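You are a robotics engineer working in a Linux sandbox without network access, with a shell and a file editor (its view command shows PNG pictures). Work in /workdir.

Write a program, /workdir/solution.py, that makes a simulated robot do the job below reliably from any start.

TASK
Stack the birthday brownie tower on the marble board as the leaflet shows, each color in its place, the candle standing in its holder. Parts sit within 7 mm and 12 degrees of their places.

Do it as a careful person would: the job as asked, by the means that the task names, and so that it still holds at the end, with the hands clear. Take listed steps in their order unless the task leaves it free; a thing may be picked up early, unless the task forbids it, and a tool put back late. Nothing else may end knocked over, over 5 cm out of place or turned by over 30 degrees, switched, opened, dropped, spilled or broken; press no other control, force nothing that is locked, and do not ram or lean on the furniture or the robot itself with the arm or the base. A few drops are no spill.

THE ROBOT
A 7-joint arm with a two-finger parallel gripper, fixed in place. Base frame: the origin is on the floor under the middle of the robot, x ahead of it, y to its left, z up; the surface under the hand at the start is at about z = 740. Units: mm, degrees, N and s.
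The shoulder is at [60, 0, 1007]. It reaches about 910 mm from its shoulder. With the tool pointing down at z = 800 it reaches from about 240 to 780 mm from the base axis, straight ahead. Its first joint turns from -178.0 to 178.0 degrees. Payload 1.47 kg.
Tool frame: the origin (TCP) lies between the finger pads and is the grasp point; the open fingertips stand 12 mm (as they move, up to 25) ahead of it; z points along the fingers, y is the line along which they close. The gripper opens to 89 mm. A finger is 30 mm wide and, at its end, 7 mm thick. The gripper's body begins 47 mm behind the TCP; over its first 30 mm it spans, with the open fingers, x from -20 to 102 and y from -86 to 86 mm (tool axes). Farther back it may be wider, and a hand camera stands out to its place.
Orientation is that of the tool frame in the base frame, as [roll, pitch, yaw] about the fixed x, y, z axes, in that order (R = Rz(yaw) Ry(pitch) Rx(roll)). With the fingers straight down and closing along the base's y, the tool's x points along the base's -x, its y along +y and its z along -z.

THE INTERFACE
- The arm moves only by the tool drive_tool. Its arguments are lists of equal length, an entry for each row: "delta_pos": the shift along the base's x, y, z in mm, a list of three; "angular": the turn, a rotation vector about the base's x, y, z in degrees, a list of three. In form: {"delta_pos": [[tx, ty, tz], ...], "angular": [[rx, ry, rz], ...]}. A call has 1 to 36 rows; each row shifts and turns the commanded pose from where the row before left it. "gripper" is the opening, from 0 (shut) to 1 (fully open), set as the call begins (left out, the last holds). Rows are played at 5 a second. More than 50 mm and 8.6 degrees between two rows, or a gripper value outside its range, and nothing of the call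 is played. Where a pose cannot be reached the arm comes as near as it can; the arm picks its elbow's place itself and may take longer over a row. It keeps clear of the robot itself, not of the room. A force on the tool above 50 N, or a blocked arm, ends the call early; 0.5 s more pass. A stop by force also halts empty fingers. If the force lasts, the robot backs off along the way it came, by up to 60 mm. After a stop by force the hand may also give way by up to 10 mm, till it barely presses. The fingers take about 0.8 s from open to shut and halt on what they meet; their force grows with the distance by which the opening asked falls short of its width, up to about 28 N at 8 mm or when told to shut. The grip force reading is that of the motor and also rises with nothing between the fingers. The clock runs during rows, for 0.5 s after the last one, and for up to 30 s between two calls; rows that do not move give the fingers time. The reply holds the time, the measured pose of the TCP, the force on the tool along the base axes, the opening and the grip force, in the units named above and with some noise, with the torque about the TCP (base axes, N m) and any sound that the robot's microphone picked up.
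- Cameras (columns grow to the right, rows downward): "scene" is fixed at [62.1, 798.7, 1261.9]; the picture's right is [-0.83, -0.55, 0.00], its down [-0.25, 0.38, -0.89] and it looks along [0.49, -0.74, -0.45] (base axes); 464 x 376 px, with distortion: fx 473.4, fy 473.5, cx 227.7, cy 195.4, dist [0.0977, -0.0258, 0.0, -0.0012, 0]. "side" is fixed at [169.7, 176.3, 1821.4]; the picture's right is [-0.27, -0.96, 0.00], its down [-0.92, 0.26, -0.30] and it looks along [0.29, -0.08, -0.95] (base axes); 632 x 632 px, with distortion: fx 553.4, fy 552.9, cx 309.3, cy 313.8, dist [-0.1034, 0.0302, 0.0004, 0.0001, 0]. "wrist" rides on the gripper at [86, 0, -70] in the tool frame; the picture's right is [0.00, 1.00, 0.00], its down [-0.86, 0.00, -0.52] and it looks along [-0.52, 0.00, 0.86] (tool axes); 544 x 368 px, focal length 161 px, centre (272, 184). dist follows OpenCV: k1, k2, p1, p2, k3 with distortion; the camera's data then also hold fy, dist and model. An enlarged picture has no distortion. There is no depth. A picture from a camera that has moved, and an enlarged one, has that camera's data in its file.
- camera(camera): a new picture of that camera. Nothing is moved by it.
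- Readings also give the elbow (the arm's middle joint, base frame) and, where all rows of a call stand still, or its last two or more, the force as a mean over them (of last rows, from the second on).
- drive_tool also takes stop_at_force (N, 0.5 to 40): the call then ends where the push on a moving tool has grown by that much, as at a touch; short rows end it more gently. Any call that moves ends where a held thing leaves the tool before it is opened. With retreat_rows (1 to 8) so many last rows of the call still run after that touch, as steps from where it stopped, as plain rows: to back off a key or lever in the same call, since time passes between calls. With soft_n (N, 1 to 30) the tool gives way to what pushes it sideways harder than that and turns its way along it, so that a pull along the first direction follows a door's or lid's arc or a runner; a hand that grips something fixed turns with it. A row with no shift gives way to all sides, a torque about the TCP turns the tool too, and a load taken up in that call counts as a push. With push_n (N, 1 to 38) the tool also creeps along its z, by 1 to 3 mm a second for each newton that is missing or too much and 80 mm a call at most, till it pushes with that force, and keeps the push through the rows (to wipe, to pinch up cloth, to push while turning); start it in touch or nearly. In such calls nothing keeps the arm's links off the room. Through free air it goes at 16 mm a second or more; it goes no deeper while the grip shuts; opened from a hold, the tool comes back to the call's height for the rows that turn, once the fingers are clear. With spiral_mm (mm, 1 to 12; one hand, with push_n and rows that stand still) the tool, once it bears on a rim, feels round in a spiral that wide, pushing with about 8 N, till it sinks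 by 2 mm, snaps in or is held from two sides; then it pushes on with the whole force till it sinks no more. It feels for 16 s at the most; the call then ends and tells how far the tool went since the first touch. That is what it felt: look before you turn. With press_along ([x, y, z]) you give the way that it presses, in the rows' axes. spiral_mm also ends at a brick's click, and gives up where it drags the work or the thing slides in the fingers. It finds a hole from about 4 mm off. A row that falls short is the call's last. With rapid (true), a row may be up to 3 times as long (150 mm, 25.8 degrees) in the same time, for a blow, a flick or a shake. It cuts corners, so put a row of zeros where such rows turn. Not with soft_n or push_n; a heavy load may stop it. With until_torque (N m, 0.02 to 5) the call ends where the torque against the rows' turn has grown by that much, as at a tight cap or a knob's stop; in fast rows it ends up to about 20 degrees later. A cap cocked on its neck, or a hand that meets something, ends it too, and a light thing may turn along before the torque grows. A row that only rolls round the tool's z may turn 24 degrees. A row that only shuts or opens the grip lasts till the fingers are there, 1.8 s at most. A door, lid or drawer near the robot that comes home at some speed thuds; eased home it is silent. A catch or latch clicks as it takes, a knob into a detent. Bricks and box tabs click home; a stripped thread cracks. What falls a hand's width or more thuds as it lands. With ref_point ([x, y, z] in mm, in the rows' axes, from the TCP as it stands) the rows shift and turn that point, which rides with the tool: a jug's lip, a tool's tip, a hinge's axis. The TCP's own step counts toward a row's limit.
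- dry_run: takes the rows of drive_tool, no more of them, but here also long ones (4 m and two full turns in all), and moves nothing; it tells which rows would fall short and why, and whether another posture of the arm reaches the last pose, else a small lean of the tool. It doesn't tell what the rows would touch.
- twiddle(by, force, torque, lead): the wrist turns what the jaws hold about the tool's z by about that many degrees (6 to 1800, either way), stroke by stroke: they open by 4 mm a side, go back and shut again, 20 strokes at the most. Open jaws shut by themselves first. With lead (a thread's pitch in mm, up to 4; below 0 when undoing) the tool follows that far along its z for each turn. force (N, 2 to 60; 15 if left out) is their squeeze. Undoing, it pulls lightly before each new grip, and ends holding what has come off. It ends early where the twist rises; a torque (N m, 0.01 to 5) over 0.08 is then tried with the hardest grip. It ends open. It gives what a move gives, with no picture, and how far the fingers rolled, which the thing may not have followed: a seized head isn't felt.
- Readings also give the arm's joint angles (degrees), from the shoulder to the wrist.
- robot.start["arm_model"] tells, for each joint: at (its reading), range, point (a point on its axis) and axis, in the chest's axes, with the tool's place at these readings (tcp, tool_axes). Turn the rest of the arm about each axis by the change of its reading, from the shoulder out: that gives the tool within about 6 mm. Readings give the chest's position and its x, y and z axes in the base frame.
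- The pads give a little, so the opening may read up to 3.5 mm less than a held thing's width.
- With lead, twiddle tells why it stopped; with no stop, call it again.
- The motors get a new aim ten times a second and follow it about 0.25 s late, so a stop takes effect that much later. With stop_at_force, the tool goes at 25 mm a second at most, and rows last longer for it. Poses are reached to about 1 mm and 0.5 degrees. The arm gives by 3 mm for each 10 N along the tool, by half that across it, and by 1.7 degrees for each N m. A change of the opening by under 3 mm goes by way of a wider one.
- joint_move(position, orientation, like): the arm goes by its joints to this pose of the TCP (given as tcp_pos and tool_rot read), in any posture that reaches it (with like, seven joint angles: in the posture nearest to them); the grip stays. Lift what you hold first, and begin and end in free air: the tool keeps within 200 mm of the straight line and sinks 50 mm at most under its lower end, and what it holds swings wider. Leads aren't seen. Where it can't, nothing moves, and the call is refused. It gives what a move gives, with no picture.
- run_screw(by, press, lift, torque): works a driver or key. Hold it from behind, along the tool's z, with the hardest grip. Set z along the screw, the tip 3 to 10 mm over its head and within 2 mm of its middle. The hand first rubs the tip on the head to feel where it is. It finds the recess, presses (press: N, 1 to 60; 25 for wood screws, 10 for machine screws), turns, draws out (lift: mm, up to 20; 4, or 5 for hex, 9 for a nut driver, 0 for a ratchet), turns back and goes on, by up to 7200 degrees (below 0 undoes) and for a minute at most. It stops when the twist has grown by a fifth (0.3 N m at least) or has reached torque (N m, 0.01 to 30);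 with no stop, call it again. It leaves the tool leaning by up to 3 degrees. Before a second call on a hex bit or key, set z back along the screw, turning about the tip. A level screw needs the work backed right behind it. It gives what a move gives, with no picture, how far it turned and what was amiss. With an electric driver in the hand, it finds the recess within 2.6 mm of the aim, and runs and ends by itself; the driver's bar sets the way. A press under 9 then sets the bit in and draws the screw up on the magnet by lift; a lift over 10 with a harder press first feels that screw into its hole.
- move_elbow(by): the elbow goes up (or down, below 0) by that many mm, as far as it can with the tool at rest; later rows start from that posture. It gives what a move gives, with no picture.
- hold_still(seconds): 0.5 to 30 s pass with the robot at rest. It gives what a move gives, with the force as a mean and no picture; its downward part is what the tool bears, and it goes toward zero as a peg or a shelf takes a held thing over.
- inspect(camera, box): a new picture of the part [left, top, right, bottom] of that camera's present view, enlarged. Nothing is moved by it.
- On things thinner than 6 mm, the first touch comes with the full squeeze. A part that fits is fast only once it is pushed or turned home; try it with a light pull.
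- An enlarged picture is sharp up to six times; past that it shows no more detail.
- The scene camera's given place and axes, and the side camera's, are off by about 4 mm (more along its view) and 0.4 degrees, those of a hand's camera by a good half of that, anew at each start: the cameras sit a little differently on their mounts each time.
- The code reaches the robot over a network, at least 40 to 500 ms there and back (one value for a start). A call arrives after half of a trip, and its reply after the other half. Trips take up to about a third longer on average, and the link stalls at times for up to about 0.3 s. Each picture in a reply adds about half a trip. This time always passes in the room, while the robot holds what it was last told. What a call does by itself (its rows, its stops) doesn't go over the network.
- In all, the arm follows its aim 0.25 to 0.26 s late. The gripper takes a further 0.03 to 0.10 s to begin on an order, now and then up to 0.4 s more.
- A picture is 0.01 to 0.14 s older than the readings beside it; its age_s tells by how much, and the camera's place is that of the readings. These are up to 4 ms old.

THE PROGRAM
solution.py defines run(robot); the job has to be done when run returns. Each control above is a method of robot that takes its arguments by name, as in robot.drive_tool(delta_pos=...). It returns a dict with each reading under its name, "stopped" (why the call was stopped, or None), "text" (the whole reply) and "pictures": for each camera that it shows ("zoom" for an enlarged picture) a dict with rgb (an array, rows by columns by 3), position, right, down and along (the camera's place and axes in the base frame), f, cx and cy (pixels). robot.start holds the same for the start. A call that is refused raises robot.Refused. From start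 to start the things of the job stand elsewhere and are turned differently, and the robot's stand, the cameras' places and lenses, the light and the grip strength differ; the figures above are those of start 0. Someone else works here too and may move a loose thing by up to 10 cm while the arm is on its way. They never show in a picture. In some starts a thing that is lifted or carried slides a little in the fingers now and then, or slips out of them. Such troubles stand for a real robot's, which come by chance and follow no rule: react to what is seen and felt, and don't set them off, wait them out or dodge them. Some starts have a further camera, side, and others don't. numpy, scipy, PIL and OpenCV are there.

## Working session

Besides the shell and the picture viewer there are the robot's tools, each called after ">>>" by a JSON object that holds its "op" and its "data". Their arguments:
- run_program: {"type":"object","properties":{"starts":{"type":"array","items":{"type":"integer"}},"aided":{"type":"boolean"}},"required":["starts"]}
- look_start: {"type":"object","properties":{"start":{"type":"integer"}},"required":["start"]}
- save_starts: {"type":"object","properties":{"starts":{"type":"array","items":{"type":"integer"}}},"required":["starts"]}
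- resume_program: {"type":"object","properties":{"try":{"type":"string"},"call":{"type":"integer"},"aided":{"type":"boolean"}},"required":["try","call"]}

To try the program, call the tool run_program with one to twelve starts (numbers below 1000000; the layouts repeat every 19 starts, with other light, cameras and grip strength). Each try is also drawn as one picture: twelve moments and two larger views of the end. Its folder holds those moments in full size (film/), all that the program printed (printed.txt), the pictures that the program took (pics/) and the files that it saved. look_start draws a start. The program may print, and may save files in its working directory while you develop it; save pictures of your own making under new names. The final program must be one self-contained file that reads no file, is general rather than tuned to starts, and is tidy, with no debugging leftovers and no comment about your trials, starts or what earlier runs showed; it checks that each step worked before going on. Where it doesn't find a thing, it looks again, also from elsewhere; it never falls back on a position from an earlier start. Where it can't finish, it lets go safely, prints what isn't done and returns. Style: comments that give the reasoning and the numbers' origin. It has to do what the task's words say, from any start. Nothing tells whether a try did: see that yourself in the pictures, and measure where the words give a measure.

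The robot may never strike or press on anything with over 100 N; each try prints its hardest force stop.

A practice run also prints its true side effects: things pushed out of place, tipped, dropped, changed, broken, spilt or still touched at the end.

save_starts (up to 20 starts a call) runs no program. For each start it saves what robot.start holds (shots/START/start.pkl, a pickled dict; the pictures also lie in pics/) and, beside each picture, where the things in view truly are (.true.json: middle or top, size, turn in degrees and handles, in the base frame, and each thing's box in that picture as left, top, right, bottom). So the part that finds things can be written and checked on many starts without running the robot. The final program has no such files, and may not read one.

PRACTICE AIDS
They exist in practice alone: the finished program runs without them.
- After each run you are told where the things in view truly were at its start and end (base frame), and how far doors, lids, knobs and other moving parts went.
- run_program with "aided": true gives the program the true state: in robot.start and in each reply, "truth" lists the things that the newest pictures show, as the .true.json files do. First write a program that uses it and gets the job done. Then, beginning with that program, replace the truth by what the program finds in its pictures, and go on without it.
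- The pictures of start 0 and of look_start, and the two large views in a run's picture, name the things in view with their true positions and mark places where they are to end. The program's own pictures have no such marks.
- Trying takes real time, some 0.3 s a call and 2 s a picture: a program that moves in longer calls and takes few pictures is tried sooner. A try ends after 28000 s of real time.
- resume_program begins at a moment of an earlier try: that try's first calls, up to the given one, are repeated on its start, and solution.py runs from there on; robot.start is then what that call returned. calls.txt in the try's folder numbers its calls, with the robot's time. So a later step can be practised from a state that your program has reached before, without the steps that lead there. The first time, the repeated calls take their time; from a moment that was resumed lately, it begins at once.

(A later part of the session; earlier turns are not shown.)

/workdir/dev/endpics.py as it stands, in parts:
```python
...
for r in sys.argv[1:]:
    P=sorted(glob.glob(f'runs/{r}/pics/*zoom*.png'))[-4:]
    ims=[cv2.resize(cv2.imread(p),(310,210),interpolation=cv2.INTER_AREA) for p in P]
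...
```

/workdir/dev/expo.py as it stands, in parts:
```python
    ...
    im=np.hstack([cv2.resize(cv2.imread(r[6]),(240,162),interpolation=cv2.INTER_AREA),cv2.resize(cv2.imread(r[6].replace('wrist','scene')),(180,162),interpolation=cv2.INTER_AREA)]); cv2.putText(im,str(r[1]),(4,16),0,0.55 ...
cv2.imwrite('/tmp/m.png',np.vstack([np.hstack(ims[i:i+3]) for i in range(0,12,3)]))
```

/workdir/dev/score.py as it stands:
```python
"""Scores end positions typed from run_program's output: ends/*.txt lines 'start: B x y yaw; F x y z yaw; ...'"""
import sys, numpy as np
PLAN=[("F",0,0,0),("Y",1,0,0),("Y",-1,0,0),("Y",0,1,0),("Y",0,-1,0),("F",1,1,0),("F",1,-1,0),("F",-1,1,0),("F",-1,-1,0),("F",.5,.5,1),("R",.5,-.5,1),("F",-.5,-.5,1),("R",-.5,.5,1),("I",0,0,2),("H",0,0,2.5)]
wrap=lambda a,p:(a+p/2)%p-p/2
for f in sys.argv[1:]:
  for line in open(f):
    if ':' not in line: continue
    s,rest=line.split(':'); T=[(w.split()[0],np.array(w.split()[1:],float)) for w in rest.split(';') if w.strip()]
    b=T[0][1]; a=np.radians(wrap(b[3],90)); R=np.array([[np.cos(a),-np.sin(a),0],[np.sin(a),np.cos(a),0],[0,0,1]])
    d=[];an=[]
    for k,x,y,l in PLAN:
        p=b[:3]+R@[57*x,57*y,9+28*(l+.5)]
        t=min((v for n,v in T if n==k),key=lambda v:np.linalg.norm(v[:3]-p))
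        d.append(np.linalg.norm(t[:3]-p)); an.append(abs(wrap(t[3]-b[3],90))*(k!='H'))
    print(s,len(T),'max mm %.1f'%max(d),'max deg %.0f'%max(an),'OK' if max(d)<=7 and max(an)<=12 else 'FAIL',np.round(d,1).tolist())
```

View /tmp/m1.png

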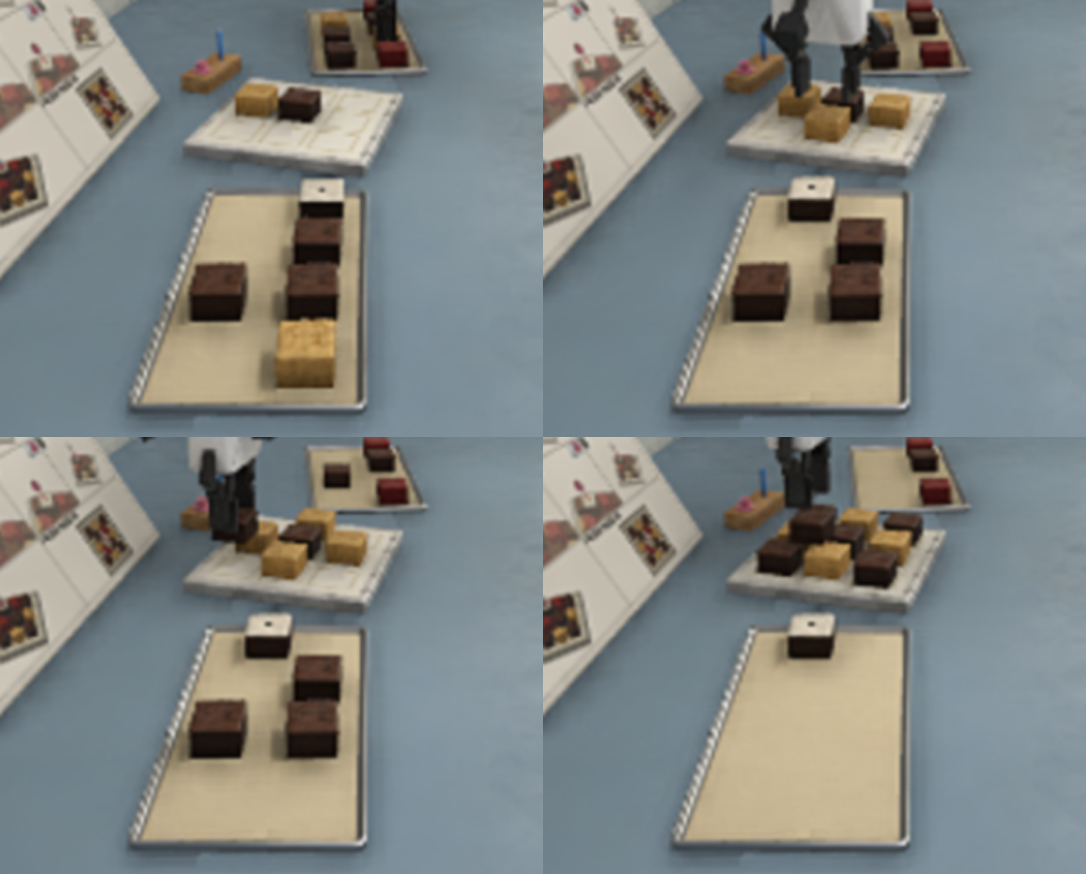

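>>> {"op": "run_program", "data": {"starts": [224,225,226,227,228,229,230,231,232,233,234,235]}}

```text
start 224: the program ran to its end; ended at 519 s after 382 calls; force stops 0; side effects: none; picture: runs/050_start224/film.png
truly, at the start (base frame, mm): marble board middle [618.0, 20.0, 749.0], turned -89.0 degrees; fudge brownie middle [633.0, 266.0, 758.0], turned -81.0 degrees; blondie middle [557.0, -338.0, 758.0], turned -83.0 degrees; blondie middle [607.0, 409.0, 758.0], turned -78.0 degrees; blondie middle [473.0, -274.0, 758.0], turned -86.0 degrees; blondie middle [721.0, 208.0, 758.0], turned -83.0 degrees; fudge brownie middle [541.0, -193.0, 758.0], turned -81.0 degrees; fudge brownie middle [694.0, 351.0, 758.0], turned -78.0 degrees; fudge brownie middle [481.0, -346.0, 758.0], turned -83.0 degrees; fudge brownie middle [620.0, 338.0, 758.0], turned -76.0 degrees; red velvet square middle [490.0, -419.0, 758.0], turned -83.0 degrees; fudge brownie middle [708.0, 280.0, 758.0], turned -75.0 degrees; fudge brownie middle [549.0, -265.0, 758.0], turned -87.0 degrees; red velvet square middle [465.0, -201.0, 758.0], turned -83.0 degrees; iced square middle [646.0, 194.0, 758.0], turned -80.0 degrees; candle holder middle [703.0, -218.0, 762.0], turned -92.0 degrees
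truly, at the end (base frame, mm): marble board middle [618.0, 20.0, 749.0], turned -89.0 degrees; fudge brownie middle [673.0, 78.0, 772.0], turned 1.0 degrees; blondie middle [618.0, -38.0, 772.0], turned 1.0 degrees; blondie middle [617.0, 75.0, 772.0], turned 1.0 degrees; blondie middle [559.0, 21.0, 772.0], turned -89.0 degrees; blondie middle [674.0, 22.0, 772.0], turned -89.0 degrees; fudge brownie middle [673.0, -39.0, 772.0], turned -89.0 degrees; fudge brownie middle [590.0, -9.0, 800.0], turned -90.0 degrees; fudge brownie middle [646.0, 49.0, 800.0], turned -89.0 degrees; fudge brownie middle [560.0, 79.0, 772.0], turned -89.0 degrees; red velvet square middle [590.0, 52.0, 800.0], turned -89.0 degrees; fudge brownie middle [617.0, 19.0, 772.0], turned -89.0 degrees; fudge brownie middle [563.0, -40.0, 772.0], turned -89.0 degrees; red velvet square middle [647.0, -7.0, 800.0], turned 1.0 degrees; iced square middle [618.0, 20.0, 828.0], turned -89.0 degrees; candle holder middle [618.0, 20.0, 842.0], turned -36.0 degrees
Looking again (Mishap): the fudge is no longer where it was
The tower stands, with holder and candle.

start 225: the program ran to its end; ended at 545 s after 383 calls; force stops 0; side effects: none; picture: runs/050_start225/film.png
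truly, at the start (base frame, mm): marble board middle [585.0, -5.0, 749.0], turned -80.0 degrees; fudge brownie middle [538.0, 287.0, 758.0], turned -105.0 degrees; blondie middle [667.0, -360.0, 758.0], turned -84.0 degrees; blondie middle [572.0, 429.0, 758.0], turned -102.0 degrees; blondie middle [584.0, -295.0, 758.0], turned -87.0 degrees; blondie middle [594.0, 198.0, 758.0], turned -107.0 degrees; fudge brownie middle [652.0, -215.0, 758.0], turned -81.0 degrees; fudge brownie middle [629.0, 340.0, 758.0], turned -102.0 degrees; fudge brownie middle [591.0, -368.0, 758.0], turned -84.0 degrees; fudge brownie middle [555.0, 358.0, 758.0], turned -100.0 degrees; red velvet square middle [598.0, -440.0, 758.0], turned -84.0 degrees; fudge brownie middle [612.0, 269.0, 758.0], turned -99.0 degrees; fudge brownie middle [659.0, -287.0, 758.0], turned -87.0 degrees; red velvet square middle [577.0, -222.0, 758.0], turned -84.0 degrees; iced square middle [521.0, 216.0, 758.0], turned -104.0 degrees; candle holder middle [789.0, -101.0, 762.0], turned -103.0 degrees
truly, at the end (base frame, mm): marble board middle [585.0, -5.0, 749.0], turned -80.0 degrees; fudge brownie middle [541.0, -73.0, 772.0], turned -80.0 degrees; blondie middle [576.0, 52.0, 772.0], turned -170.0 degrees; blondie middle [595.0, -59.0, 772.0], turned -170.0 degrees; blondie middle [528.0, -15.0, 772.0], turned -80.0 degrees; blondie middle [640.0, 5.0, 772.0], turned -80.0 degrees; fudge brownie middle [587.0, -5.0, 772.0], turned -80.0 degrees; fudge brownie middle [610.0, 29.0, 800.0], turned -80.0 degrees; fudge brownie middle [519.0, 45.0, 772.0], turned -80.0 degrees; fudge brownie middle [563.0, -38.0, 800.0], turned -80.0 degrees; red velvet square middle [553.0, 22.0, 800.0],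 turned -80.0 degrees; fudge brownie middle [633.0, 65.0, 772.0], turned -80.0 degrees; fudge brownie middle [652.0, -54.0, 772.0], turned -80.0 degrees; red velvet square middle [617.0, -29.0, 800.0], turned -170.0 degrees; iced square middle [586.0, -5.0, 828.0], turned -80.0 degrees; candle holder middle [587.0, -4.0, 842.0], turned -83.0 degrees
Looking again (Mishap): stopped in row 9: the held thing left the tool; the commanded pose is now the measured one
The tower stands, with holder and candle.

start 226: the program ran to its end; ended at 520 s after 348 calls; force stops 0; side effects: none; picture: runs/050_start226/film.png
truly, at the start (base frame, mm): marble board middle [596.0, 8.0, 749.0], turned -92.0 degrees; fudge brownie middle [603.0, 300.0, 758.0], turned -87.0 degrees; blondie middle [539.0, -321.0, 758.0], turned -72.0 degrees; blondie middle [593.0, 446.0, 758.0], turned -84.0 degrees; blondie middle [444.0, -275.0, 758.0], turned -74.0 degrees; blondie middle [684.0, 233.0, 758.0], turned -90.0 degrees; fudge brownie middle [493.0, -182.0, 758.0], turned -69.0 degrees; fudge brownie middle [674.0, 378.0, 758.0], turned -84.0 degrees; fudge brownie middle [467.0, -344.0, 758.0], turned -72.0 degrees; fudge brownie middle [598.0, 373.0, 758.0], turned -83.0 degrees; red velvet square middle [490.0, -414.0, 758.0], turned -71.0 degrees; fudge brownie middle [679.0, 305.0, 758.0], turned -81.0 degrees; fudge brownie middle [516.0, -251.0, 758.0], turned -75.0 degrees; red velvet square middle [421.0, -206.0, 758.0], turned -71.0 degrees; iced square middle [608.0, 227.0, 758.0], turned -86.0 degrees; candle holder middle [863.0, -82.0, 762.0], turned -112.0 degrees
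truly, at the end (base frame, mm): marble board middle [596.0, 8.0, 749.0], turned -92.0 degrees; fudge brownie middle [650.0, -54.0, 772.0], turned -92.0 degrees; blondie middle [598.0, 64.0, 772.0], turned -2.0 degrees; blondie middle [594.0, -51.0, 772.0], turned -92.0 degrees; blondie middle [538.0, 11.0, 772.0], turned -91.0 degrees; blondie middle [652.0, 6.0, 772.0], turned -92.0 degrees; fudge brownie middle [595.0, 8.0, 772.0], turned -92.0 degrees; fudge brownie middle [566.0, -20.0, 800.0], turned -92.0 degrees; fudge brownie middle [624.0, 35.0, 800.0], turned -92.0 degrees; fudge brownie middle [537.0, -50.0, 772.0], turned -92.0 degrees; red velvet square middle [570.0, 40.0, 800.0], turned -2.0 degrees; fudge brownie middle [654.0, 67.0, 772.0], turned -92.0 degrees; fudge brownie middle [537.0, 67.0, 772.0], turned -2.0 degrees; red velvet square middle [623.0, -21.0, 800.0], turned -2.0 degrees; iced square middle [595.0, 8.0, 828.0], turned -92.0 degrees; candle holder middle [595.0, 8.0, 842.0], turned -78.0 degrees
The tower stands, with holder and candle.

start 227: the program ran to its end; ended at 522 s after 384 calls; force stops 0; side effects: none; picture: runs/050_start227/film.png
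truly, at the start (base frame, mm): marble board middle [570.0, 14.0, 749.0], turned -91.0 degrees; fudge brownie middle [571.0, 314.0, 758.0], turned -107.0 degrees; blondie middle [608.0, -341.0, 758.0], turned -91.0 degrees; blondie middle [609.0, 455.0, 758.0], turned -104.0 degrees; blondie middle [533.0, -266.0, 758.0], turned -93.0 degrees; blondie middle [625.0, 224.0, 758.0], turned -109.0 degrees; fudge brownie middle [610.0, -195.0, 758.0], turned -88.0 degrees; fudge brownie middle [663.0, 365.0, 758.0], turned -104.0 degrees; fudge brownie middle [532.0, -339.0, 758.0], turned -91.0 degrees; fudge brownie middle [590.0, 385.0, 758.0], turned -102.0 degrees; red velvet square middle [530.0, -412.0, 758.0], turned -91.0 degrees; fudge brownie middle [644.0, 294.0, 758.0], turned -100.0 degrees; fudge brownie middle [609.0, -268.0, 758.0], turned -94.0 degrees; red velvet square middle [534.0, -193.0, 758.0], turned -91.0 degrees; iced square middle [551.0, 244.0, 758.0], turned -105.0 degrees; candle holder middle [778.0, -176.0, 762.0], turned -69.0 degrees
truly, at the end (base frame, mm): marble board middle [570.0, 14.0, 749.0], turned -91.0 degrees; fudge brownie middle [631.0, 71.0, 772.0], turned -92.0 degrees; blondie middle [569.0, 70.0, 772.0], turned -2.0 degrees; blondie middle [568.0, -43.0, 772.0], turned -92.0 degrees; blondie middle [626.0, 12.0, 772.0], turned -92.0 degrees; blondie middle [511.0, 16.0, 772.0], turned -92.0 degrees; fudge brownie middle [569.0, 13.0, 772.0], turned -92.0 degrees; fudge brownie middle [599.0, 42.0, 800.0], turned -92.0 degrees; fudge brownie middle [510.0, -44.0, 772.0], turned -92.0 degrees; fudge brownie middle [541.0, -14.0, 800.0], turned 178.0 degrees; red velvet square middle [543.0, 46.0, 800.0], turned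 -92.0 degrees; fudge brownie middle [624.0, -45.0, 772.0], turned 178.0 degrees; fudge brownie middle [514.0, 75.0, 772.0], turned -92.0 degrees; red velvet square middle [597.0, -14.0, 800.0], turned -2.0 degrees; iced square middle [569.0, 14.0, 828.0], turned -92.0 degrees; candle holder middle [570.0, 15.0, 842.0], turned -27.0 degrees
Looking again (Mishap): the iced is no longer where it was
The tower stands, with holder and candle.

start 228: the program ran to its end; ended at 477 s after 338 calls; force stops 0; side effects: none; picture: runs/050_start228/film.png
truly, at the start (base frame, mm): marble board middle [584.0, 3.0, 749.0], turned -91.0 degrees; fudge brownie middle [457.0, 292.0, 758.0], turned -101.0 degrees; blondie middle [648.0, -344.0, 758.0], turned -76.0 degrees; blondie middle [482.0, 436.0, 758.0], turned -98.0 degrees; blondie middle [557.0, -291.0, 758.0], turned -79.0 degrees; blondie middle [520.0, 208.0, 758.0], turned -103.0 degrees; fudge brownie middle [613.0, -202.0, 758.0], turned -73.0 degrees; fudge brownie middle [545.0, 351.0, 758.0], turned -98.0 degrees; fudge brownie middle [574.0, -362.0, 758.0], turned -76.0 degrees; fudge brownie middle [470.0, 364.0, 758.0], turned -96.0 degrees; red velvet square middle [591.0, -433.0, 758.0], turned -76.0 degrees; fudge brownie middle [532.0, 280.0, 758.0], turned -95.0 degrees; fudge brownie middle [630.0, -273.0, 758.0], turned -79.0 degrees; red velvet square middle [539.0, -220.0, 758.0], turned -76.0 degrees; iced square middle [445.0, 220.0, 758.0], turned -100.0 degrees; candle holder middle [788.0, -157.0, 762.0], turned -93.0 degrees
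truly, at the end (base frame, mm): marble board middle [584.0, 3.0, 749.0], turned -91.0 degrees; fudge brownie middle [641.0, -56.0, 772.0], turned -180.0 degrees; blondie middle [583.0, 58.0, 772.0], turned 0.0 degrees; blondie middle [583.0, -55.0, 772.0], turned -91.0 degrees; blondie middle [524.0, 3.0, 772.0], turned -90.0 degrees; blondie middle [640.0, 4.0, 772.0], turned -91.0 degrees; fudge brownie middle [585.0, 3.0, 772.0], turned -90.0 degrees; fudge brownie middle [528.0, -56.0, 772.0], turned -90.0 degrees; fudge brownie middle [556.0, -26.0, 800.0], turned -90.0 degrees; fudge brownie middle [612.0, 30.0, 800.0], turned -90.0 degrees; red velvet square middle [555.0, 33.0, 800.0], turned -90.0 degrees; fudge brownie middle [644.0, 62.0, 772.0], turned -90.0 degrees; fudge brownie middle [526.0, 63.0, 772.0], turned -90.0 degrees; red velvet square middle [611.0, -25.0, 800.0], turned 0.0 degrees; iced square middle [582.0, 2.0, 828.0], turned -90.0 degrees; candle holder middle [582.0, 2.0, 842.0], turned -148.0 degrees
The tower stands, with holder and candle.

start 229: the program ran to its end; ended at 570 s after 357 calls; force stops 0; side effects: none; picture: runs/050_start229/film.png
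truly, at the start (base frame, mm): marble board middle [587.0, -4.0, 749.0], turned -90.0 degrees; fudge brownie middle [502.0, 280.0, 758.0], turned -90.0 degrees; blondie middle [614.0, -373.0, 758.0], turned -96.0 degrees; blondie middle [498.0, 426.0, 758.0], turned -87.0 degrees; blondie middle [547.0, -292.0, 758.0], turned -99.0 degrees; blondie middle [579.0, 209.0, 758.0], turned -92.0 degrees; fudge brownie middle [631.0, -228.0, 758.0], turned -94.0 degrees; fudge brownie middle [576.0, 355.0, 758.0], turned -87.0 degrees; fudge brownie middle [539.0, -365.0, 758.0], turned -96.0 degrees; fudge brownie middle [500.0, 353.0, 758.0], turned -85.0 degrees; red velvet square middle [530.0, -437.0, 758.0], turned -96.0 degrees; fudge brownie middle [578.0, 282.0, 758.0], turned -84.0 degrees; fudge brownie middle [622.0, -301.0, 758.0], turned -100.0 degrees; red velvet square middle [555.0, -220.0, 758.0], turned -96.0 degrees; iced square middle [503.0, 207.0, 758.0], turned -89.0 degrees; candle holder middle [802.0, -156.0, 762.0], turned -64.0 degrees
truly, at the end (base frame, mm): marble board middle [587.0, -4.0, 749.0], turned -90.0 degrees; fudge brownie middle [648.0, 54.0, 772.0], turned -91.0 degrees; blondie middle [591.0, 54.0, 772.0], turned 179.0 degrees; blondie middle [587.0, -63.0, 772.0], turned -1.0 degrees; blondie middle [529.0, -2.0, 772.0], turned -91.0 degrees; blondie middle [643.0, -5.0, 772.0], turned -91.0 degrees; fudge brownie middle [588.0, -5.0, 772.0], turned -91.0 degrees; fudge brownie middle [618.0, 24.0, 800.0], turned -91.0 degrees; fudge brownie middle [530.0, -64.0, 772.0], turned -1.0 degrees; fudge brownie middle [559.0, -32.0, 800.0], turned -91.0 degrees; red velvet square middle [560.0, 28.0, 800.0], turned -91.0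 degrees; fudge brownie middle [642.0, -62.0, 772.0], turned -91.0 degrees; fudge brownie middle [529.0, 54.0, 772.0], turned 179.0 degrees; red velvet square middle [615.0, -33.0, 800.0], turned 179.0 degrees; iced square middle [586.0, -4.0, 828.0], turned -91.0 degrees; candle holder middle [587.0, -4.0, 842.0], turned -26.0 degrees
The tower stands, with holder and candle.

start 230: the program ran to its end; ended at 655 s after 435 calls; force stops 0; side effects: none; picture: runs/050_start230/film.png
truly, at the start (base frame, mm): marble board middle [653.0, 7.0, 749.0], turned -92.0 degrees; fudge brownie middle [572.0, 253.0, 758.0], turned -84.0 degrees; blondie middle [587.0, -363.0, 758.0], turned -78.0 degrees; blondie middle [555.0, 398.0, 758.0], turned -82.0 degrees; blondie middle [498.0, -308.0, 758.0], turned -80.0 degrees; blondie middle [656.0, 189.0, 758.0], turned -87.0 degrees; fudge brownie middle [557.0, -221.0, 758.0], turned -75.0 degrees; fudge brownie middle [639.0, 334.0, 758.0], turned -81.0 degrees; fudge brownie middle [513.0, -379.0, 758.0], turned -78.0 degrees; fudge brownie middle [563.0, 325.0, 758.0], turned -80.0 degrees; red velvet square middle [528.0, -451.0, 758.0], turned -77.0 degrees; fudge brownie middle [648.0, 262.0, 758.0], turned -78.0 degrees; fudge brownie middle [572.0, -292.0, 758.0], turned -81.0 degrees; red velvet square middle [482.0, -237.0, 758.0], turned -77.0 degrees; iced square middle [581.0, 180.0, 758.0], turned -83.0 degrees; candle holder middle [800.0, -154.0, 762.0], turned -101.0 degrees
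truly, at the end (base frame, mm): marble board middle [653.0, 7.0, 749.0], turned -92.0 degrees; fudge brownie middle [625.0, -22.0, 800.0], turned 88.0 degrees; blondie middle [651.0, -53.0, 772.0], turned -2.0 degrees; blondie middle [595.0, 8.0, 772.0], turned -92.0 degrees; blondie middle [655.0, 62.0, 772.0], turned -3.0 degrees; blondie middle [708.0, 5.0, 772.0], turned -92.0 degrees; fudge brownie middle [712.0, 64.0, 772.0], turned -92.0 degrees; fudge brownie middle [708.0, -56.0, 772.0], turned -92.0 degrees; fudge brownie middle [682.0, 34.0, 800.0], turned -92.0 degrees; fudge brownie middle [598.0, 68.0, 772.0], turned -92.0 degrees; red velvet square middle [625.0, 40.0, 800.0], turned -92.0 degrees; fudge brownie middle [652.0, 6.0, 772.0], turned -92.0 degrees; fudge brownie middle [594.0, -52.0, 772.0], turned -92.0 degrees; red velvet square middle [681.0, -23.0, 800.0], turned -3.0 degrees; iced square middle [652.0, 6.0, 828.0], turned -92.0 degrees; candle holder middle [652.0, 6.0, 842.0], turned -56.0 degrees
Looking again (Mishap): stopped in row 7: the held thing left the tool; the commanded pose is now the measured one
Looking again (Mishap): stopped in row 8: the held thing left the tool; the commanded pose is now the measured one
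The tower stands, with holder and candle.

start 231: the program ran to its end; ended at 524 s after 374 calls; force stops 0; side effects: none; picture: runs/050_start231/film.png
truly, at the start (base frame, mm): marble board middle [618.0, 16.0, 749.0], turned -88.0 degrees; fudge brownie middle [537.0, 274.0, 758.0], turned -73.0 degrees; blondie middle [578.0, -333.0, 758.0], turned -68.0 degrees; blondie middle [491.0, 412.0, 758.0], turned -70.0 degrees; blondie middle [480.0, -294.0, 758.0], turned -70.0 degrees; blondie middle [632.0, 228.0, 758.0], turned -75.0 degrees; fudge brownie middle [522.0, -198.0, 758.0], turned -65.0 degrees; fudge brownie middle [586.0, 367.0, 758.0], turned -70.0 degrees; fudge brownie middle [507.0, -362.0, 758.0], turned -68.0 degrees; fudge brownie middle [514.0, 343.0, 758.0], turned -68.0 degrees; red velvet square middle [535.0, -430.0, 758.0], turned -67.0 degrees; fudge brownie middle [609.0, 298.0, 758.0], turned -67.0 degrees; fudge brownie middle [550.0, -266.0, 758.0], turned -71.0 degrees; red velvet square middle [452.0, -227.0, 758.0], turned -67.0 degrees; iced square middle [560.0, 204.0, 758.0], turned -72.0 degrees; candle holder middle [834.0, -130.0, 762.0], turned -95.0 degrees
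truly, at the end (base frame, mm): marble board middle [618.0, 16.0, 749.0], turned -88.0 degrees; fudge brownie middle [617.0, 16.0, 772.0], turned -89.0 degrees; blondie middle [619.0, -43.0, 772.0], turned 1.0 degrees; blondie middle [559.0, 15.0, 772.0], turned -88.0 degrees; blondie middle [617.0, 72.0, 772.0], turned 1.0 degrees; blondie middle [673.0, 17.0, 772.0], turned -89.0 degrees; fudge brownie middle [676.0, -43.0, 772.0], turned -89.0 degrees; fudge brownie middle [590.0, -13.0, 800.0], turned -89.0 degrees; fudge brownie middle [561.0, -46.0, 772.0], turned -89.0 degrees; fudge brownie middle [673.0, 77.0, 772.0], turned -89.0 degrees; red velvet square middle [585.0, 43.0, 800.0], turned -89.0 degrees; fudge brownie middle [646.0, 47.0, 800.0], turned -89.0 degrees; fudge brownie middle [559.0, 75.0, 772.0], turned -89.0 degrees; red velvet square middle [647.0, -12.0, 800.0], turned 1.0 degrees; iced square middle [616.0, 16.0, 828.0], turned -89.0 degrees; candle holder middle [617.0, 16.0, 842.0], turned -62.0 degrees
Looking again (Mishap): the fudge is no longer where it was
The tower stands, with holder and candle.

start 232: the program ran to its end; ended at 571 s after 343 calls; force stops 0; side effects: none; picture: runs/050_start232/film.png
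truly, at the start (base frame, mm): marble board middle [607.0, 6.0, 749.0], turned -95.0 degrees; fudge brownie middle [524.0, 266.0, 758.0], turned -92.0 degrees; blondie middle [538.0, -351.0, 758.0], turned -84.0 degrees; blondie middle [525.0, 412.0, 758.0], turned -89.0 degrees; blondie middle [455.0, -285.0, 758.0], turned -87.0 degrees; blondie middle [600.0, 192.0, 758.0], turned -94.0 degrees; fudge brownie middle [524.0, -206.0, 758.0], turned -82.0 degrees; fudge brownie middle [600.0, 338.0, 758.0], turned -89.0 degrees; fudge brownie middle [462.0, -358.0, 758.0], turned -84.0 degrees; fudge brownie middle [524.0, 339.0, 758.0], turned -87.0 degrees; red velvet square middle [469.0, -431.0, 758.0], turned -84.0 degrees; fudge brownie middle [600.0, 265.0, 758.0], turned -86.0 degrees; fudge brownie middle [531.0, -278.0, 758.0], turned -87.0 degrees; red velvet square middle [448.0, -213.0, 758.0], turned -84.0 degrees; iced square middle [524.0, 193.0, 758.0], turned -90.0 degrees; candle holder middle [731.0, -206.0, 762.0], turned -95.0 degrees
truly, at the end (base frame, mm): marble board middle [607.0, 6.0, 749.0], turned -95.0 degrees; fudge brownie middle [657.0, -58.0, 772.0], turned -95.0 degrees; blondie middle [612.0, 62.0, 772.0], turned -5.0 degrees; blondie middle [602.0, -52.0, 772.0], turned -95.0 degrees; blondie middle [549.0, 12.0, 772.0], turned -95.0 degrees; blondie middle [664.0, 2.0, 772.0], turned -95.0 degrees; fudge brownie middle [607.0, 7.0, 772.0], turned -95.0 degrees; fudge brownie middle [546.0, -49.0, 772.0], turned -95.0 degrees; fudge brownie middle [575.0, -20.0, 800.0], turned -95.0 degrees; fudge brownie middle [639.0, 32.0, 800.0], turned -95.0 degrees; red velvet square middle [582.0, 40.0, 800.0], turned -95.0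 degrees; fudge brownie middle [669.0, 61.0, 772.0], turned -95.0 degrees; fudge brownie middle [557.0, 71.0, 772.0], turned -95.0 degrees; red velvet square middle [634.0, -25.0, 800.0], turned -5.0 degrees; iced square middle [607.0, 6.0, 828.0], turned -95.0 degrees; candle holder middle [608.0, 5.0, 842.0], turned -40.0 degrees
The tower stands, with holder and candle.

start 233: the program ran to its end; ended at 494 s after 342 calls; force stops 0; side effects: none; picture: runs/050_start233/film.png
truly, at the start (base frame, mm): marble board middle [573.0, 8.0, 749.0], turned -92.0 degrees; fudge brownie middle [556.0, 290.0, 758.0], turned -89.0 degrees; blondie middle [631.0, -353.0, 758.0], turned -79.0 degrees; blondie middle [551.0, 436.0, 758.0], turned -87.0 degrees; blondie middle [543.0, -296.0, 758.0], turned -81.0 degrees; blondie middle [634.0, 219.0, 758.0], turned -92.0 degrees; fudge brownie middle [603.0, -210.0, 758.0], turned -76.0 degrees; fudge brownie middle [629.0, 365.0, 758.0], turned -86.0 degrees; fudge brownie middle [557.0, -368.0, 758.0], turned -79.0 degrees; fudge brownie middle [553.0, 363.0, 758.0], turned -85.0 degrees; red velvet square middle [570.0, -439.0, 758.0], turned -79.0 degrees; fudge brownie middle [631.0, 292.0, 758.0], turned -83.0 degrees; fudge brownie middle [617.0, -281.0, 758.0], turned -82.0 degrees; red velvet square middle [529.0, -224.0, 758.0], turned -78.0 degrees; iced square middle [558.0, 217.0, 758.0], turned -88.0 degrees; candle holder middle [794.0, -146.0, 762.0], turned -113.0 degrees
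truly, at the end (base frame, mm): marble board middle [573.0, 8.0, 749.0], turned -92.0 degrees; fudge brownie middle [627.0, -55.0, 772.0], turned -92.0 degrees; blondie middle [577.0, 62.0, 772.0], turned -3.0 degrees; blondie middle [570.0, -52.0, 772.0], turned -92.0 degrees; blondie middle [515.0, 9.0, 772.0], turned -92.0 degrees; blondie middle [629.0, 5.0, 772.0], turned -93.0 degrees; fudge brownie middle [572.0, 7.0, 772.0], turned -93.0 degrees; fudge brownie middle [510.0, -46.0, 772.0], turned -3.0 degrees; fudge brownie middle [544.0, -19.0, 800.0], turned -92.0 degrees; fudge brownie middle [603.0, 36.0, 800.0], turned -92.0 degrees; red velvet square middle [546.0, 41.0, 800.0], turned -92.0 degrees; fudge brownie middle [633.0, 66.0, 772.0], turned -93.0 degrees; fudge brownie middle [519.0, 71.0, 772.0], turned -92.0 degrees; red velvet square middle [601.0, -22.0, 800.0], turned -3.0 degrees; iced square middle [571.0, 9.0, 828.0], turned -92.0 degrees; candle holder middle [572.0, 9.0, 842.0], turned -55.0 degrees
The tower stands, with holder and candle.

start 234: the program ran to its end; ended at 556 s after 365 calls; force stops 0; side effects: none; picture: runs/050_start234/film.png
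truly, at the start (base frame, mm): marble board middle [582.0, 0.0, 749.0], turned -100.0 degrees; fudge brownie middle [553.0, 292.0, 758.0], turned -69.0 degrees; blondie middle [592.0, -335.0, 758.0], turned -76.0 degrees; blondie middle [497.0, 426.0, 758.0], turned -66.0 degrees; blondie middle [501.0, -283.0, 758.0], turned -78.0 degrees; blondie middle [652.0, 254.0, 758.0], turned -71.0 degrees; fudge brownie middle [557.0, -193.0, 758.0], turned -73.0 degrees; fudge brownie middle [595.0, 389.0, 758.0], turned -65.0 degrees; fudge brownie middle [518.0, -353.0, 758.0], turned -76.0 degrees; fudge brownie middle [525.0, 359.0, 758.0], turned -64.0 degrees; red velvet square middle [536.0, -424.0, 758.0], turned -76.0 degrees; fudge brownie middle [624.0, 321.0, 758.0], turned -62.0 degrees; fudge brownie middle [575.0, -264.0, 758.0], turned -79.0 degrees; red velvet square middle [483.0, -212.0, 758.0], turned -75.0 degrees; iced square middle [582.0, 225.0, 758.0], turned -67.0 degrees; candle holder middle [707.0, -209.0, 762.0], turned -80.0 degrees
truly, at the end (base frame, mm): marble board middle [582.0, 0.0, 749.0], turned -100.0 degrees; fudge brownie middle [649.0, 49.0, 772.0], turned -100.0 degrees; blondie middle [593.0, 55.0, 772.0], turned -11.0 degrees; blondie middle [572.0, -58.0, 772.0], turned -11.0 degrees; blondie middle [525.0, 10.0, 772.0], turned -101.0 degrees; blondie middle [638.0, -11.0, 772.0], turned -101.0 degrees; fudge brownie middle [629.0, -67.0, 772.0], turned -100.0 degrees; fudge brownie middle [616.0, 23.0, 800.0], turned -100.0 degrees; fudge brownie middle [549.0, -24.0, 800.0], turned -101.0 degrees; fudge brownie middle [515.0, -50.0, 772.0], turned -101.0 degrees; red velvet square middle [560.0, 36.0, 800.0],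 turned -100.0 degrees; fudge brownie middle [584.0, -1.0, 772.0], turned -100.0 degrees; fudge brownie middle [538.0, 69.0, 772.0], turned -100.0 degrees; red velvet square middle [606.0, -33.0, 800.0], turned -11.0 degrees; iced square middle [581.0, -1.0, 828.0], turned -100.0 degrees; candle holder middle [581.0, -1.0, 842.0], turned -29.0 degrees
The tower stands, with holder and candle.

start 235: the program ran to its end; ended at 467 s after 338 calls; force stops 0; side effects: none; picture: runs/050_start235/film.png
truly, at the start (base frame, mm): marble board middle [607.0, -2.0, 749.0], turned -95.0 degrees; fudge brownie middle [528.0, 266.0, 758.0], turned -82.0 degrees; blondie middle [637.0, -365.0, 758.0], turned -75.0 degrees; blondie middle [506.0, 411.0, 758.0], turned -79.0 degrees; blondie middle [545.0, -314.0, 758.0], turned -78.0 degrees; blondie middle [614.0, 206.0, 758.0], turned -85.0 degrees; fudge brownie middle [601.0, -224.0, 758.0], turned -73.0 degrees; fudge brownie middle [592.0, 350.0, 758.0], turned -79.0 degrees; fudge brownie middle [564.0, -384.0, 758.0], turned -75.0 degrees; fudge brownie middle [517.0, 338.0, 758.0], turned -78.0 degrees; red velvet square middle [582.0, -455.0, 758.0], turned -75.0 degrees; fudge brownie middle [603.0, 278.0, 758.0], turned -76.0 degrees; fudge brownie middle [619.0, -295.0, 758.0], turned -78.0 degrees; red velvet square middle [527.0, -243.0, 758.0], turned -75.0 degrees; iced square middle [539.0, 194.0, 758.0], turned -81.0 degrees; candle holder middle [769.0, -113.0, 762.0], turned -99.0 degrees
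truly, at the end (base frame, mm): marble board middle [607.0, -2.0, 749.0], turned -95.0 degrees; fudge brownie middle [660.0, -67.0, 772.0], turned -94.0 degrees; blondie middle [603.0, -60.0, 772.0], turned -4.0 degrees; blondie middle [611.0, 52.0, 772.0], turned -4.0 degrees; blondie middle [549.0, 2.0, 772.0], turned -94.0 degrees; blondie middle [663.0, -8.0, 772.0], turned -95.0 degrees; fudge brownie middle [669.0, 53.0, 772.0], turned -94.0 degrees; fudge brownie middle [556.0, 62.0, 772.0], turned -95.0 degrees; fudge brownie middle [576.0, -29.0, 800.0], turned -94.0 degrees; fudge brownie middle [547.0, -58.0, 772.0], turned -94.0 degrees; red velvet square middle [582.0, 31.0, 800.0], turned -94.0 degrees; fudge brownie middle [608.0, -3.0, 772.0], turned -94.0 degrees; fudge brownie middle [639.0, 24.0, 800.0], turned -94.0 degrees; red velvet square middle [633.0, -33.0, 800.0], turned -5.0 degrees; iced square middle [606.0, -2.0, 828.0], turned -94.0 degrees; candle holder middle [607.0, -2.0, 842.0], turned -37.0 degrees
The tower stands, with holder and candle.
```

```bash
cd /workdir && cat > ends/050.txt <<'EOF'
224: B 618 20 749 -89; F 673 78 772 1; Y 618 -38 772 1; Y 617 75 772 1; Y 559 21 772 -89; Y 674 22 772 -89; F 673 -39 772 -89; F 590 -9 800 -90; F 646 49 800 -89; F 560 79 772 -89; R 590 52 800 -89; F 617 19 772 -89; F 563 -40 772 -89; R 647 -7 800 1; I 618 20 828 -89; H 618 20 842 -36
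225: B 585 -5 749 -80; F 541 -73 772 -80; Y 576 52 772 -170; Y 595 -59 772 -170; Y 528 -15 772 -80; Y 640 5 772 -80; F 587 -5 772 -80; F 610 29 800 -80; F 519 45 772 -80; F 563 -38 800 -80; R 553 22 800 -80; F 633 65 772 -80; F 652 -54 772 -80; R 617 -29 800 -170; I 586 -5 828 -80; H 587 -4 842 -83
226: B 596 8 749 -92; F 650 -54 772 -92; Y 598 64 772 -2; Y 594 -51 772 -92; Y 538 11 772 -91; Y 652 6 772 -92; F 595 8 772 -92; F 566 -20 800 -92; F 624 35 800 -92; F 537 -50 772 -92; R 570 40 800 -2; F 654 67 772 -92; F 537 67 772 -2; R 623 -21 800 -2; I 595 8 828 -92; H 595 8 842 -78
227: B 570 14 749 -91; F 631 71 772 -92; Y 569 70 772 -2; Y 568 -43 772 -92; Y 626 12 772 -92; Y 511 16 772 -92; F 569 13 772 -92; F 599 42 800 -92; F 510 -44 772 -92; F 541 -14 800 178; R 543 46 800 -92; F 624 -45 772 178; F 514 75 772 -92; R 597 -14 800 -2; I 569 14 828 -92; H 570 15 842 -27
228: B 584 3 749 -91; F 641 -56 772 -180; Y 583 58 772 0; Y 583 -55 772 -91; Y 524 3 772 -90; Y 640 4 772 -91; F 585 3 772 -90; F 528 -56 772 -90; F 556 -26 800 -90; F 612 30 800 -90; R 555 33 800 -90; F 644 62 772 -90; F 526 63 772 -90; R 611 -25 800 0; I 582 2 828 -90; H 582 2 842 -148
229: B 587 -4 749 -90; F 648 54 772 -91; Y 591 54 772 179; Y 587 -63 772 -1; Y 529 -2 772 -91; Y 643 -5 772 -91; F 588 -5 772 -91; F 618 24 800 -91; F 530 -64 772 -1; F 559 -32 800 -91; R 560 28 800 -91; F 642 -62 772 -91; F 529 54 772 179; R 615 -33 800 179; I 586 -4 828 -91; H 587 -4 842 -26
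230: B 653 7 749 -92; F 625 -22 800 88; Y 651 -53 772 -2; Y 595 8 772 -92; Y 655 62 772 -3; Y 708 5 772 -92; F 712 64 772 -92; F 708 -56 772 -92; F 682 34 800 -92; F 598 68 772 -92; R 625 40 800 -92; F 652 6 772 -92; F 594 -52 772 -92; R 681 -23 800 -3; I 652 6 828 -92; H 652 6 842 -56
231: B 618 16 749 -88; F 617 16 772 -89; Y 619 -43 772 1; Y 559 15 772 -88; Y 617 72 772 1; Y 673 17 772 -89; F 676 -43 772 -89; F 590 -13 800 -89; F 561 -46 772 -89; F 673 77 772 -89; R 585 43 800 -89; F 646 47 800 -89; F 559 75 772 -89; R 647 -12 800 1; I 616 16 828 -89; H 617 16 842 -62
232: B 607 6 749 -95; F 657 -58 772 -95; Y 612 62 772 -5; Y 602 -52 772 -95; Y 549 12 772 -95; Y 664 2 772 -95; F 607 7 772 -95; F 546 -49 772 -95; F 575 -20 800 -95; F 639 32 800 -95; R 582 40 800 -95; F 669 61 772 -95; F 557 71 772 -95; R 634 -25 800 -5; I 607 6 828 -95; H 608 5 842 -40
233: B 573 8 749 -92; F 627 -55 772 -92; Y 577 62 772 -3; Y 570 -52 772 -92; Y 515 9 772 -92; Y 629 5 772 -93; F 572 7 772 -93; F 510 -46 772 -3; F 544 -19 800 -92; F 603 36 800 -92; R 546 41 800 -92; F 633 66 772 -93; F 519 71 772 -92; R 601 -22 800 -3; I 571 9 828 -92; H 572 9 842 -55
234: B 582 0 749 -100; F 649 49 772 -100; Y 593 55 772 -11; Y 572 -58 772 -11; Y 525 10 772 -101; Y 638 -11 772 -101; F 629 -67 772 -100; F 616 23 800 -100; F 549 -24 800 -101; F 515 -50 772 -101; R 560 36 800 -100; F 584 -1 772 -100; F 538 69 772 -100; R 606 -33 800 -11; I 581 -1 828 -100; H 581 -1 842 -29
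235: B 607 -2 749 -95; F 660 -67 772 -94; Y 603 -60 772 -4; Y 611 52 772 -4; Y 549 2 772 -94; Y 663 -8 772 -95; F 669 53 772 -94; F 556 62 772 -95; F 576 -29 800 -94; F 547 -58 772 -94; R 582 31 800 -94; F 608 -3 772 -94; F 639 24 800 -94; R 633 -33 800 -5; I 606 -2 828 -94; H 607 -2 842 -37
EOF
python3 dev/score.py ends/050.txt | cut -c1-40
cat > dev/endpics2.py <<'EOF'
import sys,glob,cv2,numpy as np
ims=[]
for r in sorted(glob.glob(f'runs/{sys.argv[1]}_start*')):
    P=sorted(glob.glob(f'{r}/pics/*zoom*.png'))
    for k,p in enumerate((P[-4],P[-1])):
        im=cv2.imread(p); h,w=im.shape[:2]
        im=cv2.resize(im[:,(w-h)//2:(w+h)//2],(206,206),interpolation=cv2.INTER_AREA)
        if not k: cv2.putText(im,r.split('start')[1],(4,16),0,0.55,(0,255,255),2)
        ims.append(im)
while len(ims)%6: ims.append(ims[0]*0)
cv2.imwrite('/tmp/m.png',np.vstack([np.hstack(ims[i:i+6]) for i in range(0,len(ims),6)]))
EOF
python3 dev/endpics2.py 050
```

```text
224 16 max mm 4.2 max deg 1 OK [1.4, 1.4
225 16 max mm 4.3 max deg 0 OK [2.0, 1.1
226 16 max mm 4.1 max deg 1 OK [1.0, 1.0
227 16 max mm 3.2 max deg 1 OK [1.4, 1.4
228 16 max mm 3.6 max deg 1 OK [1.0, 2.2
229 16 max mm 4.1 max deg 1 OK [1.4, 1.4
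230 16 max mm 4.0 max deg 1 OK [1.4, 2.0
231 16 max mm 4.1 max deg 1 OK [1.0, 2.2
232 16 max mm 3.7 max deg 0 OK [1.0, 1.0
233 16 max mm 4.2 max deg 1 OK [1.4, 1.4
234 16 max mm 3.9 max deg 1 OK [2.2, 1.1
235 16 max mm 4.5 max deg 1 OK [1.4, 1.3
```

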